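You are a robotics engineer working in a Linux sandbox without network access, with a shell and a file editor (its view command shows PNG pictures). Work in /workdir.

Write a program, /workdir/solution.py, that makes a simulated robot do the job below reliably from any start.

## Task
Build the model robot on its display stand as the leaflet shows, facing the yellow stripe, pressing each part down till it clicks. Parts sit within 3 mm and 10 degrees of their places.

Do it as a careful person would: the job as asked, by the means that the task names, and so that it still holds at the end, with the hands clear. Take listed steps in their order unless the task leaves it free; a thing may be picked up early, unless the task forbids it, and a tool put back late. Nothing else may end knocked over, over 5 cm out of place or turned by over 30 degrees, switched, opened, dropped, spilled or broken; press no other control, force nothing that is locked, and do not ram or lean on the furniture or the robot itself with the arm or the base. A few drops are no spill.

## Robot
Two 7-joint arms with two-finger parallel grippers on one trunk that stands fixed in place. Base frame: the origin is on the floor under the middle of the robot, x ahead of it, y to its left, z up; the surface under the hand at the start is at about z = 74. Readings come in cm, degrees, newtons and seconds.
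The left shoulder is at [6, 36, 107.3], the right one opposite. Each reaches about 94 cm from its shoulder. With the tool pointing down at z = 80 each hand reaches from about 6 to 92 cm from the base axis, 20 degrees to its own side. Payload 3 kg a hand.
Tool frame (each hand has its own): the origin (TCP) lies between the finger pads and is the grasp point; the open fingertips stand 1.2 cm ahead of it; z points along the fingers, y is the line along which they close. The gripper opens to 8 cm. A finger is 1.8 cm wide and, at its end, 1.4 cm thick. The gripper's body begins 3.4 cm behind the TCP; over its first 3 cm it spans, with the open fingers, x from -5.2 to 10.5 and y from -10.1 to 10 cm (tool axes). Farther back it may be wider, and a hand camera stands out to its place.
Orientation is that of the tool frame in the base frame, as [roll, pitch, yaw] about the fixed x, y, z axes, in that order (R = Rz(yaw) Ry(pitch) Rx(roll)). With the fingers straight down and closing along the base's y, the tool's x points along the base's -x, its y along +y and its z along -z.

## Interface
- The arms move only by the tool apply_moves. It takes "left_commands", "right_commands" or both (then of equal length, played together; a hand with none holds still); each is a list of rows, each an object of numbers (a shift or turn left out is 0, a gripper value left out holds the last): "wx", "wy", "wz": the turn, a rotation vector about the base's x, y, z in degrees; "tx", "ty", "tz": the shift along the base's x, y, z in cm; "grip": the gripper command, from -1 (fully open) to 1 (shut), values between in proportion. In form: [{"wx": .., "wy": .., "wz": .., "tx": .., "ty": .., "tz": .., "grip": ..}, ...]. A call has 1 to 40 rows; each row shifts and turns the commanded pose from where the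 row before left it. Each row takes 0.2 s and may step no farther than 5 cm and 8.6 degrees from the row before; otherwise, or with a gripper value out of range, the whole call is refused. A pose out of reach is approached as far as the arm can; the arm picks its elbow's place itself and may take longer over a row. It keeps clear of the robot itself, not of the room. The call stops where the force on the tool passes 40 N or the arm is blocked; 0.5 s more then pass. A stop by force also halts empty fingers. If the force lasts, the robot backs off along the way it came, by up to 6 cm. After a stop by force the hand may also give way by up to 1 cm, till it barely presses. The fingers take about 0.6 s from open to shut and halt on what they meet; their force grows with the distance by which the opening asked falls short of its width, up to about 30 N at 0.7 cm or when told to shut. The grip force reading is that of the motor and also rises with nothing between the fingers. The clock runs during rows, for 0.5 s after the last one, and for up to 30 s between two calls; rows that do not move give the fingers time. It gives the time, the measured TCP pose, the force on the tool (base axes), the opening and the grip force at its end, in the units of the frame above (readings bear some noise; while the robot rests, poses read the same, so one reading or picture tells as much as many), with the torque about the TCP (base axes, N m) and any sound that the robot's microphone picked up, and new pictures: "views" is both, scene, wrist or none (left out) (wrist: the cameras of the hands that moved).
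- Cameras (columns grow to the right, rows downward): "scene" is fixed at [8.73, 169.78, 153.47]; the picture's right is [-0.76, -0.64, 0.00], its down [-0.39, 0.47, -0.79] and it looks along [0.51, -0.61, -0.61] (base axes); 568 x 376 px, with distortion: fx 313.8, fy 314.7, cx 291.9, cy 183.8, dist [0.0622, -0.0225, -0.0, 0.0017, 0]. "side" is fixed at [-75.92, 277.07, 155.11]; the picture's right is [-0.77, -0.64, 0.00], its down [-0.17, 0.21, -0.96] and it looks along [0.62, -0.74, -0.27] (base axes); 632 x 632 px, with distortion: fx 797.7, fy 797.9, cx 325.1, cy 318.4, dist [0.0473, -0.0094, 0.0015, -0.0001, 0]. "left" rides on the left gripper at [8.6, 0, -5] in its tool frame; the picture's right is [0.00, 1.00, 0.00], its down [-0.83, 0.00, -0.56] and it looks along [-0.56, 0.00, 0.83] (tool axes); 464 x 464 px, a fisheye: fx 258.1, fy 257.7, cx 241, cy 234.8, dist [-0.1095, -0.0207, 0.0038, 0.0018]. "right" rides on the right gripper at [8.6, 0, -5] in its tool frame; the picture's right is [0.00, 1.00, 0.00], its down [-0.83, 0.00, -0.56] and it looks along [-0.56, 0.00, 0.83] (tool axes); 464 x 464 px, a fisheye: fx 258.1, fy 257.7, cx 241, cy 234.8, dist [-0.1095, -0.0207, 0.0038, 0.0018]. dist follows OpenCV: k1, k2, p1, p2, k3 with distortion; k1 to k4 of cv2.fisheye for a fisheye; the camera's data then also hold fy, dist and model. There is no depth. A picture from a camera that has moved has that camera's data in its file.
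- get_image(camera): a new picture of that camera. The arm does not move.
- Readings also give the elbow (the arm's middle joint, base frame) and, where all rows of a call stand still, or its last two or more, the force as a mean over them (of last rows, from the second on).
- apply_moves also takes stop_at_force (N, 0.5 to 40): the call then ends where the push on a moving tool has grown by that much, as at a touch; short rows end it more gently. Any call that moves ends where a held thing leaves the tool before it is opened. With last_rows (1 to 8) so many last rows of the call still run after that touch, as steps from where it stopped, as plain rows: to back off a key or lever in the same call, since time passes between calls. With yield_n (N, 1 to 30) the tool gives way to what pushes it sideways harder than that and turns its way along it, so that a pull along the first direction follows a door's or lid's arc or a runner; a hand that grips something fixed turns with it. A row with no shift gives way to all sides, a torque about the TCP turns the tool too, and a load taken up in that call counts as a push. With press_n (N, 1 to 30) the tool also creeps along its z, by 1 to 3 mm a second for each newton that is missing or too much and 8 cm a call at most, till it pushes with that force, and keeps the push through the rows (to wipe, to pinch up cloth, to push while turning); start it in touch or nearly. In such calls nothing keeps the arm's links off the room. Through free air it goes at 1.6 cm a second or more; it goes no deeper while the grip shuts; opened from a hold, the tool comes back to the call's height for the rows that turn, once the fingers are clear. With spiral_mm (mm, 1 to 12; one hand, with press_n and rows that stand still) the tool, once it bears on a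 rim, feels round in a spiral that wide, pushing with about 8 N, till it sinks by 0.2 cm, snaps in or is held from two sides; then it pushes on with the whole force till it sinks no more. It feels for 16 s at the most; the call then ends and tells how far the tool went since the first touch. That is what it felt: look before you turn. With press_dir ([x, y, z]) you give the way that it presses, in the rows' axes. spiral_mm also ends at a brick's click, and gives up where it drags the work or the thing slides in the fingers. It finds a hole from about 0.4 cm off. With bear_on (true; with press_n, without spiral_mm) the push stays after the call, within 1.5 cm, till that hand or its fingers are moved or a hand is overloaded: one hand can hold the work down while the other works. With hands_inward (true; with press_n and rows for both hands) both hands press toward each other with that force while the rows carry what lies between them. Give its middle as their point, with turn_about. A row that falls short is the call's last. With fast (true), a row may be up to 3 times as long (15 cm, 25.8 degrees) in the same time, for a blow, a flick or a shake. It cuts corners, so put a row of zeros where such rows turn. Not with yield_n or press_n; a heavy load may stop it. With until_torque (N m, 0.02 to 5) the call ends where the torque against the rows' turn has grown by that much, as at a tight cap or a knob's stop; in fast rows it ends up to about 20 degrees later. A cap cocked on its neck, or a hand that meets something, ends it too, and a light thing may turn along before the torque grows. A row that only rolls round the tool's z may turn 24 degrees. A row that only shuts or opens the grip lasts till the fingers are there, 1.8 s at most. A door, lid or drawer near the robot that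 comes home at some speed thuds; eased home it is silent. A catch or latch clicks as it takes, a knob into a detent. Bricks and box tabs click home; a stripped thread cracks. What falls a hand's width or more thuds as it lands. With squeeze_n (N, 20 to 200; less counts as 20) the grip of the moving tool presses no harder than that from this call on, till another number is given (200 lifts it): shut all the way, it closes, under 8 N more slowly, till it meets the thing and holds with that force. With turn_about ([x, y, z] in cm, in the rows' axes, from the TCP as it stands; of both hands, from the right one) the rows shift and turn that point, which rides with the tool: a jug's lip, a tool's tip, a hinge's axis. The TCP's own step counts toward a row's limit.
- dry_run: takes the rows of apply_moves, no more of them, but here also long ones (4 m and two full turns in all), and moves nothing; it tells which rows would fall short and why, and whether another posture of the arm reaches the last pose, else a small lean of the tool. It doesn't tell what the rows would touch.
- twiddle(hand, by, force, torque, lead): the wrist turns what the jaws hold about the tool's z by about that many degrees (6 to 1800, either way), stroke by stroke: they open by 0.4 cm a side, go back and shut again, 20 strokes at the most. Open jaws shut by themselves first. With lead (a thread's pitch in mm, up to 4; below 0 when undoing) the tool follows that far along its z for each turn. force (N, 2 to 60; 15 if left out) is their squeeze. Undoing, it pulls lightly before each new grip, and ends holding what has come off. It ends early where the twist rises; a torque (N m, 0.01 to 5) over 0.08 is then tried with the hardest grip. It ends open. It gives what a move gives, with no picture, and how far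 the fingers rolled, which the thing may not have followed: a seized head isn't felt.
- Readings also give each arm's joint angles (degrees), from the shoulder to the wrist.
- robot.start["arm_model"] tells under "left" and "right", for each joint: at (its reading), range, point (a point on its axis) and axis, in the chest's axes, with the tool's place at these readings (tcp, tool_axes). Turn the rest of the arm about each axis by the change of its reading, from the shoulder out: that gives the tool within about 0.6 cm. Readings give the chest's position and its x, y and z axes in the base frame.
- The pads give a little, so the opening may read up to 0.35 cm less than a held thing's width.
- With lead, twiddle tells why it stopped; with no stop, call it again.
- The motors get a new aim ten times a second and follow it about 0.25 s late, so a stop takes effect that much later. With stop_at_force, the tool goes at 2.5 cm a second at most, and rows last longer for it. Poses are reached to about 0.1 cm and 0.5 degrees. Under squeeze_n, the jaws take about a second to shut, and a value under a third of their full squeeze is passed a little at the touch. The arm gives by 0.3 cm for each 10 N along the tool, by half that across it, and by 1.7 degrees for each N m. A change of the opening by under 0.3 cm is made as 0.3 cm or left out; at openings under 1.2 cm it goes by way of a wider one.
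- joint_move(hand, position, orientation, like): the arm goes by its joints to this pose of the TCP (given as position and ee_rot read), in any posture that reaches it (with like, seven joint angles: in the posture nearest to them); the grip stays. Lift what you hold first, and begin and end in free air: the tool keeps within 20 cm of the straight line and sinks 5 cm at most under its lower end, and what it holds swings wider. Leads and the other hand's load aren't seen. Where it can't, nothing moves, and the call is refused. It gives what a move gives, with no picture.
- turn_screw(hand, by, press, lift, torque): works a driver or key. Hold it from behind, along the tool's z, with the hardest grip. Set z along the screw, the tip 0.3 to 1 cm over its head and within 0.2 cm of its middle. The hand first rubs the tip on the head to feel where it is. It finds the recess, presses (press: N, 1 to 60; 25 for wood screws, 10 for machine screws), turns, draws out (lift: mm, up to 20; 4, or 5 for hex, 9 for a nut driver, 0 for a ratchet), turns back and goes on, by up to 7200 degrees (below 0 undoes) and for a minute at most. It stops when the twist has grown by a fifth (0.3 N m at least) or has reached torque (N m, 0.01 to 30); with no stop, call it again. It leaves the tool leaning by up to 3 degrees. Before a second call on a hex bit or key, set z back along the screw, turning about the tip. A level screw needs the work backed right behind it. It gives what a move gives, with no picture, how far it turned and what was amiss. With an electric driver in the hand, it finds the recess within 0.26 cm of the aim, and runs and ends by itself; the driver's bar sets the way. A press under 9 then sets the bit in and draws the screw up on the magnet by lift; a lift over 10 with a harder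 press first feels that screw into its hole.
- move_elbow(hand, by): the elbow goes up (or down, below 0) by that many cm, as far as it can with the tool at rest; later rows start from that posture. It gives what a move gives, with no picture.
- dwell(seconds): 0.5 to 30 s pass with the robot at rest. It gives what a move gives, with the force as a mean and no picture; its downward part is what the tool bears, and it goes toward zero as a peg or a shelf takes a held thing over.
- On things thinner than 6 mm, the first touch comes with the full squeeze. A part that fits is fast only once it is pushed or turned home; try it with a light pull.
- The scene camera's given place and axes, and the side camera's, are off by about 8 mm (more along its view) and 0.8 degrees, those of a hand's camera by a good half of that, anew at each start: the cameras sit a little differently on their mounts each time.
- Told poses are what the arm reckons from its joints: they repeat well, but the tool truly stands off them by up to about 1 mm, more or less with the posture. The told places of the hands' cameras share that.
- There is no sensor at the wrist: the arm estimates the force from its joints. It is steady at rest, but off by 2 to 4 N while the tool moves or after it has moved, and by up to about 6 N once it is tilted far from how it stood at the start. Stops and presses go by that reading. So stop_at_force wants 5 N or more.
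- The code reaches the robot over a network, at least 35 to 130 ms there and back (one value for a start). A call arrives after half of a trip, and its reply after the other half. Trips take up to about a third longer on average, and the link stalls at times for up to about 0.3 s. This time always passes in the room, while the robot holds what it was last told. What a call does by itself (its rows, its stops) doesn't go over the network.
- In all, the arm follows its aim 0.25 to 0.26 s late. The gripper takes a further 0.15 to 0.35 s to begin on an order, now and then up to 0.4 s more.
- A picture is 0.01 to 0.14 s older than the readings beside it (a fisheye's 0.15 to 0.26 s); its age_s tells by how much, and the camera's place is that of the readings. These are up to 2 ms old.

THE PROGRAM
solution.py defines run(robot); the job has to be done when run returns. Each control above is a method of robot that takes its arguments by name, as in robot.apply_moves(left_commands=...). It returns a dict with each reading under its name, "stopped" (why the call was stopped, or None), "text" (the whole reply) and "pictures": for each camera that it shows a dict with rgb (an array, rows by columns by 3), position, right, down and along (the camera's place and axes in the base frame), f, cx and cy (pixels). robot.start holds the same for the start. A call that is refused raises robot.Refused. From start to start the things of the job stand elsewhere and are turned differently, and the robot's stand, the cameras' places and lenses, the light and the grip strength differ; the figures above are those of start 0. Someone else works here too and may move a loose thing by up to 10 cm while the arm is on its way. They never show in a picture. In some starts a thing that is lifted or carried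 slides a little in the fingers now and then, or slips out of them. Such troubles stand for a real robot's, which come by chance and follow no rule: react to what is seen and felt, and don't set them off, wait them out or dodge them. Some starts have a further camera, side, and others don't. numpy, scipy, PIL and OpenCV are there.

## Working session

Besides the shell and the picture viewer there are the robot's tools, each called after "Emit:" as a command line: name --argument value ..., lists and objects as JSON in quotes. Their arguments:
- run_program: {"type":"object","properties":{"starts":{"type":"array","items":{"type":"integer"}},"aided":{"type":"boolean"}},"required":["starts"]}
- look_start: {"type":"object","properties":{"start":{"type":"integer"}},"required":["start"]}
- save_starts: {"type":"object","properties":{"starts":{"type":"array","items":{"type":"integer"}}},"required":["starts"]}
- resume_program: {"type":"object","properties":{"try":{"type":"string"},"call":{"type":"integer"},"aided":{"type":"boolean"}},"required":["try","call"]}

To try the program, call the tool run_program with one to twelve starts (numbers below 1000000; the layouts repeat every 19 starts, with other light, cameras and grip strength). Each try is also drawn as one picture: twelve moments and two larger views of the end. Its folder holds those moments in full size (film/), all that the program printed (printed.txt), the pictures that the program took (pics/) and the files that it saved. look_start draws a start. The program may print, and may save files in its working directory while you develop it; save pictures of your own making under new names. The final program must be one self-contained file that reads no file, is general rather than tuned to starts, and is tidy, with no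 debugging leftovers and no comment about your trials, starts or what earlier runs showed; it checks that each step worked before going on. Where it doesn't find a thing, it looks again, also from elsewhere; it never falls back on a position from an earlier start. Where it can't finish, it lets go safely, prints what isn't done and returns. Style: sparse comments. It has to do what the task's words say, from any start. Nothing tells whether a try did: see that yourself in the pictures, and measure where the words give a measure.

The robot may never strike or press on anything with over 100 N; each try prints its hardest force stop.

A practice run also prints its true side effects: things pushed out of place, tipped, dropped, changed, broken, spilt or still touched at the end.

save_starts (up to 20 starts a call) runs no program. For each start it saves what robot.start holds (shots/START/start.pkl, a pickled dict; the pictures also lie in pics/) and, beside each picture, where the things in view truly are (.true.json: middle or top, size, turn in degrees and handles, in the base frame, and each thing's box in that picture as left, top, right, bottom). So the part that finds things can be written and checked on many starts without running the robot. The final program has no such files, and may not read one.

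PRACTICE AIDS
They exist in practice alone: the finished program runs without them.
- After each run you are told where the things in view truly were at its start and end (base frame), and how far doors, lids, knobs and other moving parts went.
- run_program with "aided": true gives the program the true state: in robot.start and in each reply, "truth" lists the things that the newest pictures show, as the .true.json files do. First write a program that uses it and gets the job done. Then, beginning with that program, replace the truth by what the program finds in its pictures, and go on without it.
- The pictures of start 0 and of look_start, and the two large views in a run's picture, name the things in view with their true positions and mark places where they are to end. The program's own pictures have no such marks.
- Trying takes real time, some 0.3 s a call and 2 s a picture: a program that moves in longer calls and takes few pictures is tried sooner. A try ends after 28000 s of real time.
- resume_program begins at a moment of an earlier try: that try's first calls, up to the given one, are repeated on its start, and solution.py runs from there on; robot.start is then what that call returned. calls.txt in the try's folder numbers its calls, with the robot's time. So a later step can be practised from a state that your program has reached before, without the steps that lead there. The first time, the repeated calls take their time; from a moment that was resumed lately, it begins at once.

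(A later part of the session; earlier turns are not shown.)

Emit:
run_program --starts '[9]' --aided true

```text
start 9: the program ran to its end; ended at 79 s after 68 calls; force stops 0; side effects: none; picture: runs/006_start9/film.png
truly, at the start (base frame, cm): red trimmed leg middle [53.1, 15.3, 76.4], turned 1.0 degrees; green trimmed leg middle [53.7, -12.2, 76.3], turned -134.0 degrees; robot waist middle [54.2, 25.5, 76.0], turned 179.0 degrees; robot chest middle [63.5, 26.0, 77.3], turned 96.0 degrees; robot backpack middle [54.9, 38.9, 75.8], turned -12.0 degrees; red trimmed arm middle [48.8, 6.2, 76.1], turned 177.0 degrees; red shoulder guard middle [51.9, 30.7, 75.6], turned 41.0 degrees; green trimmed arm middle [62.1, -44.6, 75.9], turned -122.0 degrees; green shoulder guard middle [70.1, -15.2, 75.6], turned -82.0 degrees; robot head middle [52.7, -39.0, 76.4], turned 4.0 degrees; yellow beacon middle [57.1, -23.8, 75.5], turned -49.0 degrees; robot shield middle [70.7, -26.3, 75.9], turned 137.0 degrees; robot mallet middle [63.0, -22.5, 75.6], turned -34.0 degrees; robot leaflet middle [87.9, -23.0, 87.3], turned -90.0 degrees; blue craft board middle [63.5, 0.0, 76.2], turned -90.0 degrees; display stand middle [67.0, 0.0, 75.8], turned -90.0 degrees
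truly, at the end (base frame, cm): red trimmed leg middle [53.1, 15.3, 76.4], turned 1.0 degrees; green trimmed leg middle [70.8, -1.7, 78.4], turned -119.0 degrees; robot waist middle [54.2, 25.5, 76.0], turned 179.0 degrees; robot chest middle [63.5, 26.0, 77.3], turned 96.0 degrees; robot backpack middle [54.9, 38.9, 75.8], turned -12.0 degrees; red trimmed arm middle [48.8, 6.2, 76.1], turned 177.0 degrees; red shoulder guard middle [51.9, 30.7, 75.6], turned 41.0 degrees; green trimmed arm middle [62.1, -44.6, 75.9], turned -122.0 degrees; green shoulder guard middle [70.1, -15.2, 75.6], turned -83.0 degrees; robot head middle [52.7, -39.0, 76.4], turned 4.0 degrees; robot shield middle [70.7, -26.3, 75.9], turned 137.0 degrees; robot mallet middle [63.0, -22.5, 75.6], turned -34.0 degrees; display stand middle [67.0, 0.0, 75.8], turned -90.0 degrees; blue craft board middle [63.5, 0.0, 76.2], turned -90.0 degrees; right pencil drawer middle [69.2, -8.8, 65.2], slid to 0.0 (shut 0.0, open 30.0); calculator plus button middle [79.1, 11.0, 75.6], slid to -0.0 (shut 0.0, open 0.2)
truly, parts that move: right pencil drawer slides from 0 (shut) to 300 (open) mm: 0 at the start, 0 to 0 on the way, 0 at the end; calculator plus button slides from 0 (shut) to 2 (open) mm: -0 at the start, -0 to -0 on the way, -0 at the end; calculator equals button slides from 0 (shut) to 2 (open) mm: -0 at the start, -0 to -0 on the way, -0 at the end
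[-8.67, 19.43, 9.65]
left_wrist_torque: [-2.18, -0.55, -0.63]
left_gripper_width: 1.94
left_finger_force: 28.2
left_joint angles: [0.4, 35.3, 30.5, 107.0, 0.2, 32.0, 113.5]
left_elbow: [30.01, 31.72, 129.01]
right_position: [66.02, -5.89, 84.36]
right_ee_rot: [176.4, 22.5, -121.4]
right_force: [7.7, -22.5, -10.1]
right_mean force: [8.83, -22.16, -9.4]
right_wrist_torque: [2.73, 0.92, 0.34]
right_gripper_width: 7.07
right_finger_force: 0.0
right_joint angles: [0.2, 37.6, 26.0, 111.7, 4.7, 18.2, -44.4]
right_elbow: [31.09, -32.3, 127.81]
left joints allow a turn about the tool's z of: [70.0, 0.0]
chest position: [-0.02, -0.01, 107.29]
chest axes: [[1.0, 0.0, 0.0], [0.0, 1.0, 0.0], [0.0, 0.0, 1.0]]
20 t: 74.8
left_position: [63.97, 1.19, 88.44]
left_ee_rot: [-178.2, -19.9, -91.4]
left_force: [-7.9, 21.1, 13.0]
left_mean force: [-7.69, 20.6, 12.86]
left_wrist_torque: [-2.61, -0.45, -0.71]
left_gripper_width: 1.94
left_finger_force: 27.8
left_joint angles: [0.3, 35.7, 30.6, 107.0, 0.4, 31.5, 113.0]
left_elbow: [30.19, 31.69, 128.82]
right_position: [66.03, -5.93, 84.22]
right_ee_rot: [176.3, 22.6, -121.5]
right_force: [9.5, -22.5, -12.6]
right_mean force: [9.12, -22.67, -11.78]
right_wrist_torque: [2.75, 0.95, 0.31]
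right_gripper_width: 7.07
right_finger_force: 0.0
right_joint angles: [0.2, 37.8, 26.0, 111.7, 4.7, 18.1, -44.5]
right_elbow: [31.2, -32.29, 127.71]
left joints allow a turn about the tool's z of: [70.0, 0.0]
chest position: [-0.02, -0.01, 107.29]
chest axes: [[1.0, 0.0, 0.0], [0.0, 1.0, 0.0], [0.0, 0.0, 1.0]]
25 t: 77.1
left_position: [64.1, 0.97, 88.03]
left_ee_rot: [-177.7, -20.8, -91.6]
left_force: [-9.4, 20.7, 20.6]
left_mean force: [-8.83, 20.81, 17.63]
left_wrist_torque: [-2.91, -0.53, -0.84]
left_gripper_width: 1.94
left_finger_force: 27.7
left_joint angles: [0.0, 36.4, 31.0, 107.1, 0.7, 30.1, 112.4]
left_elbow: [30.43, 31.71, 128.52]
right_position: [66.03, -5.98, 83.95]
right_ee_rot: [176.0, 22.6, -121.7]
right_force: [10.9, -23.7, -17.9]
right_mean force: [10.26, -23.41, -16.46]
right_wrist_torque: [2.81, 1.04, 0.37]
right_gripper_width: 7.07
right_finger_force: 0.1
right_joint angles: [-0.1, 38.2, 26.1, 111.6, 4.9, 18.1, -44.6]
right_elbow: [31.39, -32.4, 127.59]
left joints allow a turn about the tool's z of: [70.0, 0.0]
chest position: [-0.02, -0.01, 107.29]
chest axes: [[1.0, 0.0, 0.0], [0.0, 1.0, 0.0], [0.0, 0.0, 1.0]]
mv left [67.  -2.2 88.6] err [-2.81  3.19 -0.46] 20.6 [0.3, 36.3, 30.7, 106.9, 0.4, 30.4, 112.5] [-8.9, 22.5, 18.9]
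```

```bash
cd /workdir; grep -v -e '^left_' -e '^right_' -e '^chest' -e 'joints allow' runs/006_start9/printed.txt | cut -c1-220 | head -70; sed -n 1,200p runs/006_start9/calls.txt | awk '{printf "%s:%s(%s) ", $1,$4,$2}' | fold -w 200
```

```text
mv right [55.4 -9.9 84.3] err [0.03 0.01 0.  ] 0.08 [15.2, 22.7, 12.3, 126.9, -14.6, 29.1, -6.8] [0.1, -1.4, 1.3]
mv right [ 55.9 -10.   76.4] err [-0.   -0.07 -0.01] 0.21 [18.1, 34.0, 8.1, 123.6, -19.0, 21.1, -3.5] [-1.0, -1.5, 0.9]
mv right [ 55.9 -10.   76.4] err [ 0.01  0.06 -0.  ] 0.36 [18.0, 34.1, 8.2, 123.4, -19.1, 21.1, -3.9] [-1.4, -1.5, 0.9]
mv right [ 55.9 -10.   76.4] err [0.01 0.06 0.01] 0.17 [18.1, 34.1, 8.1, 123.4, -19.0, 21.1, -3.5] [-1.2, -1.8, 1.1]
t: 9.1
mv right [55.3 -9.8 86.3] err [-0.01 -0.05  0.05] 0.2 [14.4, 19.9, 13.3, 127.6, -13.4, 30.9, -7.7] [-1.2, -1.1, -0.2]
g1 x [0.         0.70710678 0.70710678]
mv right [57.3  0.3 90.6] err [0.02 0.07 0.01] 0.3 [9.0, 24.3, 22.5, 119.0, 65.7, 33.0, 62.2] [-1.0, -1.0, 0.0]
g2 x [ 2.22044605e-16 -7.07106781e-01  7.07106781e-01]
mv left [ 57.9  10.1 100.2] err [-0.06  0.08 -0.07] 0.28 [9.9, 7.5, 8.0, 125.8, 60.4, 49.3, 65.3] [3.7, -0.6, 0.4]
mv left [57.9  4.4 94.5] err [-0.03 -0.04 -0.01] 0.0 [13.6, 16.5, 11.5, 122.4, 65.7, 41.3, 62.3] [3.3, -1.3, -0.8]
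mv left [57.9  4.4 94.5] err [-0.03 -0.03  0.01] 0.1 [13.6, 16.5, 11.5, 122.4, 65.7, 41.3, 62.3] [3.2, -1.3, -0.8]
mv left [57.9  4.4 94.5] err [0.03 0.04 0.  ] 0.0 [13.5, 16.5, 11.4, 122.3, 65.7, 41.4, 62.3] [3.0, -1.4, -0.5]
t: 25.6
t: 26.8
mv right [57.3 -8.2 99.1] err [-0.02  0.01  0.05] 0.31 [2.5, 8.8, 18.4, 126.1, 60.6, 45.7, 65.8] [-1.3, -1.3, 0.1]
mv left [67.  -1.9 83.8] err [-5.18  3.65  6.25] 26.4 [24.6, 26.8, 4.3, 111.3, 38.7, 35.2, 87.6] [1.2, -1.9, 0.9]
mv left [67.  -1.9 83.8] err [-5.2   3.65  6.18] 26.3 [24.7, 26.8, 4.2, 111.3, 38.7, 35.2, 87.6] [2.5, -0.6, -0.6]
mv left [67.  -1.9 83.8] err [-5.2   3.66  6.18] 26.3 [24.7, 26.9, 4.2, 111.3, 38.7, 35.2, 87.6] [2.5, -0.6, -0.6]
0.35 [61.76, 1.78, 88.73] [1.6, 0.2, 1.3] [] None
mv left [67.  -2.1 83.8] err [-2.84  2.9   4.05] 21.32 [-0.4, 36.8, 31.5, 107.3, 0.2, 29.3, 112.5] [-10.5, 21.4, 21.6]
mv left [67.  -2.1 83.8] err [-2.84  2.91  4.06] 21.3 [-0.4, 36.8, 31.5, 107.2, 0.2, 29.4, 112.5] [-10.6, 21.1, 21.6]
mv left [67.  -2.1 83.8] err [-2.84  2.91  4.06] 21.3 [-0.4, 36.8, 31.5, 107.2, 0.2, 29.4, 112.5] [-10.6, 21.1, 21.4]
0.2 [64.11, 0.86, 87.88] [-10.7, 21.0, 21.5] [] None
mv left [67.  -2.1 83.8] err [-2.84  2.99  4.06] 21.3 [-0.4, 36.8, 31.5, 107.2, 0.2, 29.4, 112.5] [-10.5, 21.0, 21.4]
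mv left [67.  -2.1 83.8] err [-2.84  2.99  4.06] 21.3 [-0.4, 36.8, 31.5, 107.2, 0.2, 29.4, 112.5] [-10.7, 20.9, 21.5]
mv left [67.  -2.1 83.8] err [-2.84  2.99  4.06] 21.3 [-0.4, 36.8, 31.5, 107.2, 0.2, 29.4, 112.5] [-10.7, 21.0, 21.5]
0.12 [64.11, 0.86, 87.88] [-10.8, 21.0, 21.6] [] None
mv left [67.  -2.2 83.8] err [-2.84  3.04  4.06] 21.3 [-0.4, 36.8, 31.5, 107.2, 0.2, 29.4, 112.5] [-10.7, 21.0, 21.6]
mv left [67.  -2.2 83.8] err [-2.84  3.05  4.06] 21.3 [-0.4, 36.8, 31.5, 107.2, 0.2, 29.4, 112.5] [-10.5, 20.9, 21.6]
mv left [67.  -2.2 83.8] err [-2.84  3.05  4.06] 21.3 [-0.4, 36.8, 31.5, 107.2, 0.2, 29.4, 112.5] [-10.6, 21.0, 21.5]
0.06 [64.11, 0.86, 87.88] [-10.6, 21.1, 21.4] [] None
mv left [67.  -2.2 83.8] err [-2.84  3.11  4.06] 21.3 [-0.4, 36.8, 31.5, 107.2, 0.2, 29.4, 112.5] [-10.7, 21.0, 21.5]
mv left [67.  -2.2 83.8] err [-2.84  3.11  4.06] 21.3 [-0.4, 36.8, 31.5, 107.2, 0.2, 29.4, 112.5] [-10.6, 21.0, 21.6]
mv left [67.  -2.2 83.8] err [-2.84  3.11  4.06] 21.3 [-0.4, 36.8, 31.5, 107.2, 0.2, 29.4, 112.5] [-10.6, 21.1, 21.5]
0 [64.11, 0.86, 87.88] [-10.8, 20.9, 21.5] [] None
t: 66.0
8 t: 68.3
12 t: 70.5
16 t: 72.7
20 t: 74.8
25 t: 77.1
mv left [67.  -2.2 88.6] err [-2.81  3.19 -0.46] 20.6 [0.3, 36.3, 30.7, 106.9, 0.4, 30.4, 112.5] [-8.9, 22.5, 18.9]
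1:apply_moves(1.2) 2:apply_moves(3.3) 3:get_image(3.4) 4:apply_moves(5.1) 5:apply_moves(6.3) 6:apply_moves(7.5) 7:apply_moves(9.1) 8:apply_moves(10.7) 9:get_image(10.7) 10:apply_moves(15.3) 11:apply_m
oves(16.5) 12:apply_moves(20.0) 13:get_image(20.1) 14:get_image(20.1) 15:apply_moves(22.1) 16:apply_moves(23.2) 17:apply_moves(24.4) 18:get_image(24.4) 19:get_image(24.5) 20:apply_moves(25.6) 21:apply
_moves(26.8) 22:apply_moves(28.4) 23:get_image(28.4) 24:get_image(28.5) 25:apply_moves(33.6) 26:apply_moves(34.8) 27:apply_moves(35.6) 28:apply_moves(36.3) 29:get_image(36.4) 30:get_image(36.4) 31:app
ly_moves(40.2) 32:apply_moves(42.2) 33:apply_moves(43.0) 34:apply_moves(43.7) 35:get_image(43.8) 36:get_image(43.9) 37:apply_moves(47.6) 38:apply_moves(48.4) 39:apply_moves(49.2) 40:apply_moves(49.9) 
41:get_image(50.0) 42:get_image(50.0) 43:apply_moves(53.8) 44:apply_moves(54.5) 45:apply_moves(55.3) 46:apply_moves(56.0) 47:get_image(56.1) 48:get_image(56.1) 49:apply_moves(59.9) 50:apply_moves(60.7
) 51:apply_moves(61.4) 52:apply_moves(62.2) 53:get_image(62.2) 54:get_image(62.3) 55:apply_moves(66.0) 56:get_image(66.1) 57:get_image(66.2) 58:apply_moves(68.3) 59:apply_moves(70.5) 60:apply_moves(72
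.7) 61:apply_moves(74.8) 62:apply_moves(77.1) 63:get_image(77.2) 64:get_image(77.2) 65:apply_moves(78.4) 66:apply_moves(79.3) 67:get_image(79.3) 68:get_image(79.3) 
```

View /workdir/runs/006_start9/film.png

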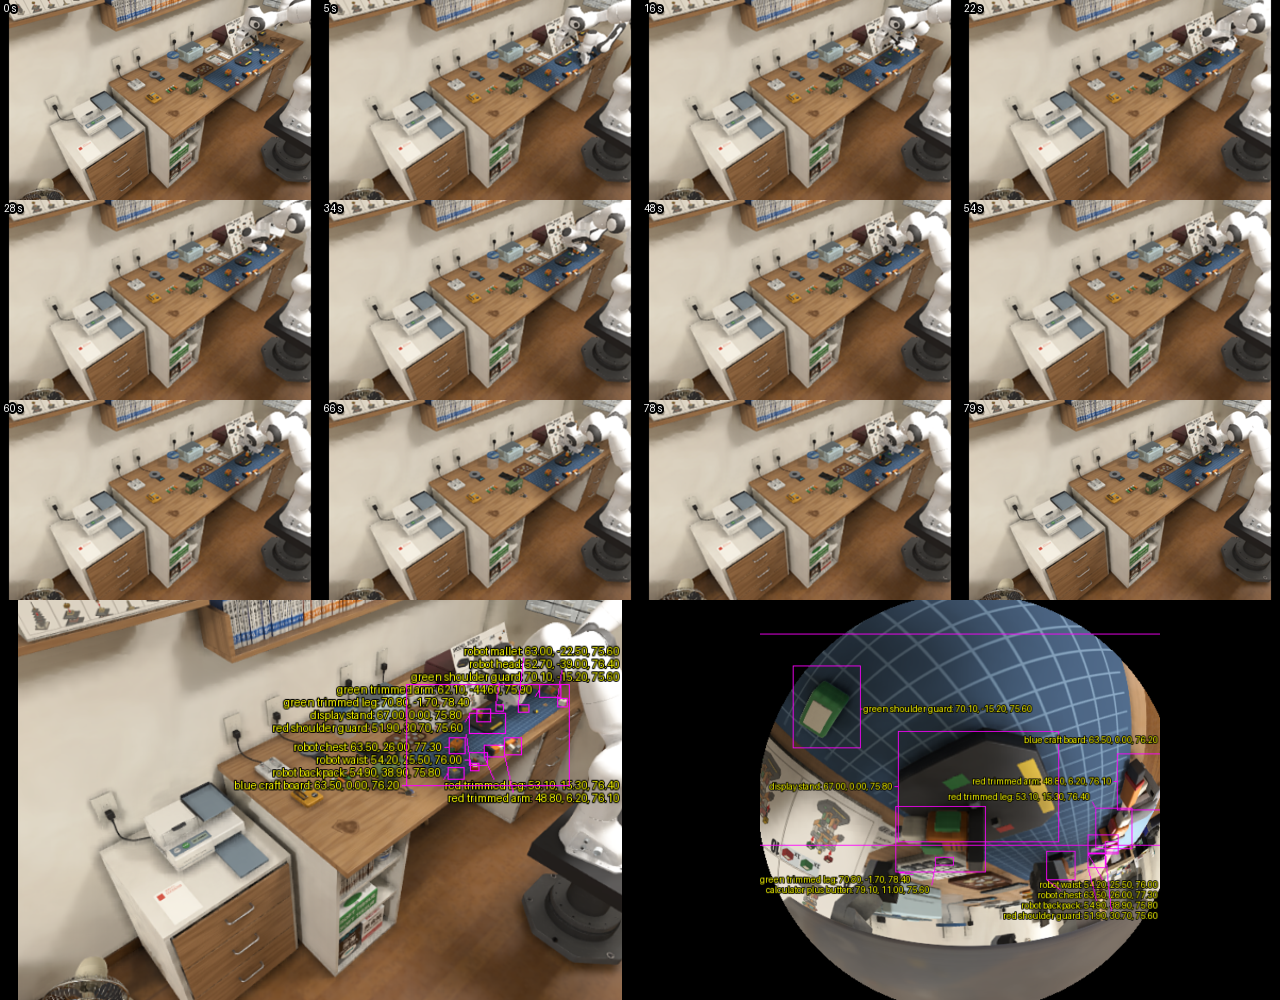

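```bash
cd /workdir && ls -la && ls runs
```

```text
total 100
drwxr-xr-x  7 agent agent 4096 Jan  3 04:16 .
drwxr-xr-x 22 root  root  4096 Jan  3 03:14 ..
-rw-r--r--  1 agent agent 1676 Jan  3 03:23 base.py
-rw-r--r--  1 agent agent 2343 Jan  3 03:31 cal1.py
-rw-r--r--  1 agent agent 3100 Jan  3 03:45 cal2.py
-rw-r--r--  1 agent agent 1144 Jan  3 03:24 cam.py
-rw-r--r--  1 agent agent 2698 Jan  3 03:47 dims.py
-rw-r--r--  1 agent agent  907 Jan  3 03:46 init9.py
-rw-r--r--  1 agent agent  904 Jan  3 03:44 meas.py
-rw-r--r--  1 agent agent 5413 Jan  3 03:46 model.py
-rw-r--r--  1 agent agent 2296 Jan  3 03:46 parts.py
drwxr-xr-x  2 agent agent 4096 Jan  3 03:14 pics
-rw-r--r--  1 agent agent 2426 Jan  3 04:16 poses9.pkl
drwxr-xr-x  7 agent agent 4096 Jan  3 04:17 runs
drwxr-xr-x 21 agent agent 4096 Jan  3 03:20 shots
-rw-r--r--  1 agent agent  523 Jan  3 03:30 show.py
-rw-r--r--  1 agent agent 4319 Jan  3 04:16 solution.py
drwxr-xr-x  3 agent agent 4096 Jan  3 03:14 start0
-rw-r--r--  1 agent agent  683 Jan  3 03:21 tab.py
drwxr-xr-x  2 agent agent 4096 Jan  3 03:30 v
-rw-r--r--  1 agent agent 4173 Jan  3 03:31 vis.py
002_start1
003_start0
004_start9
005_start9
006_start9
```

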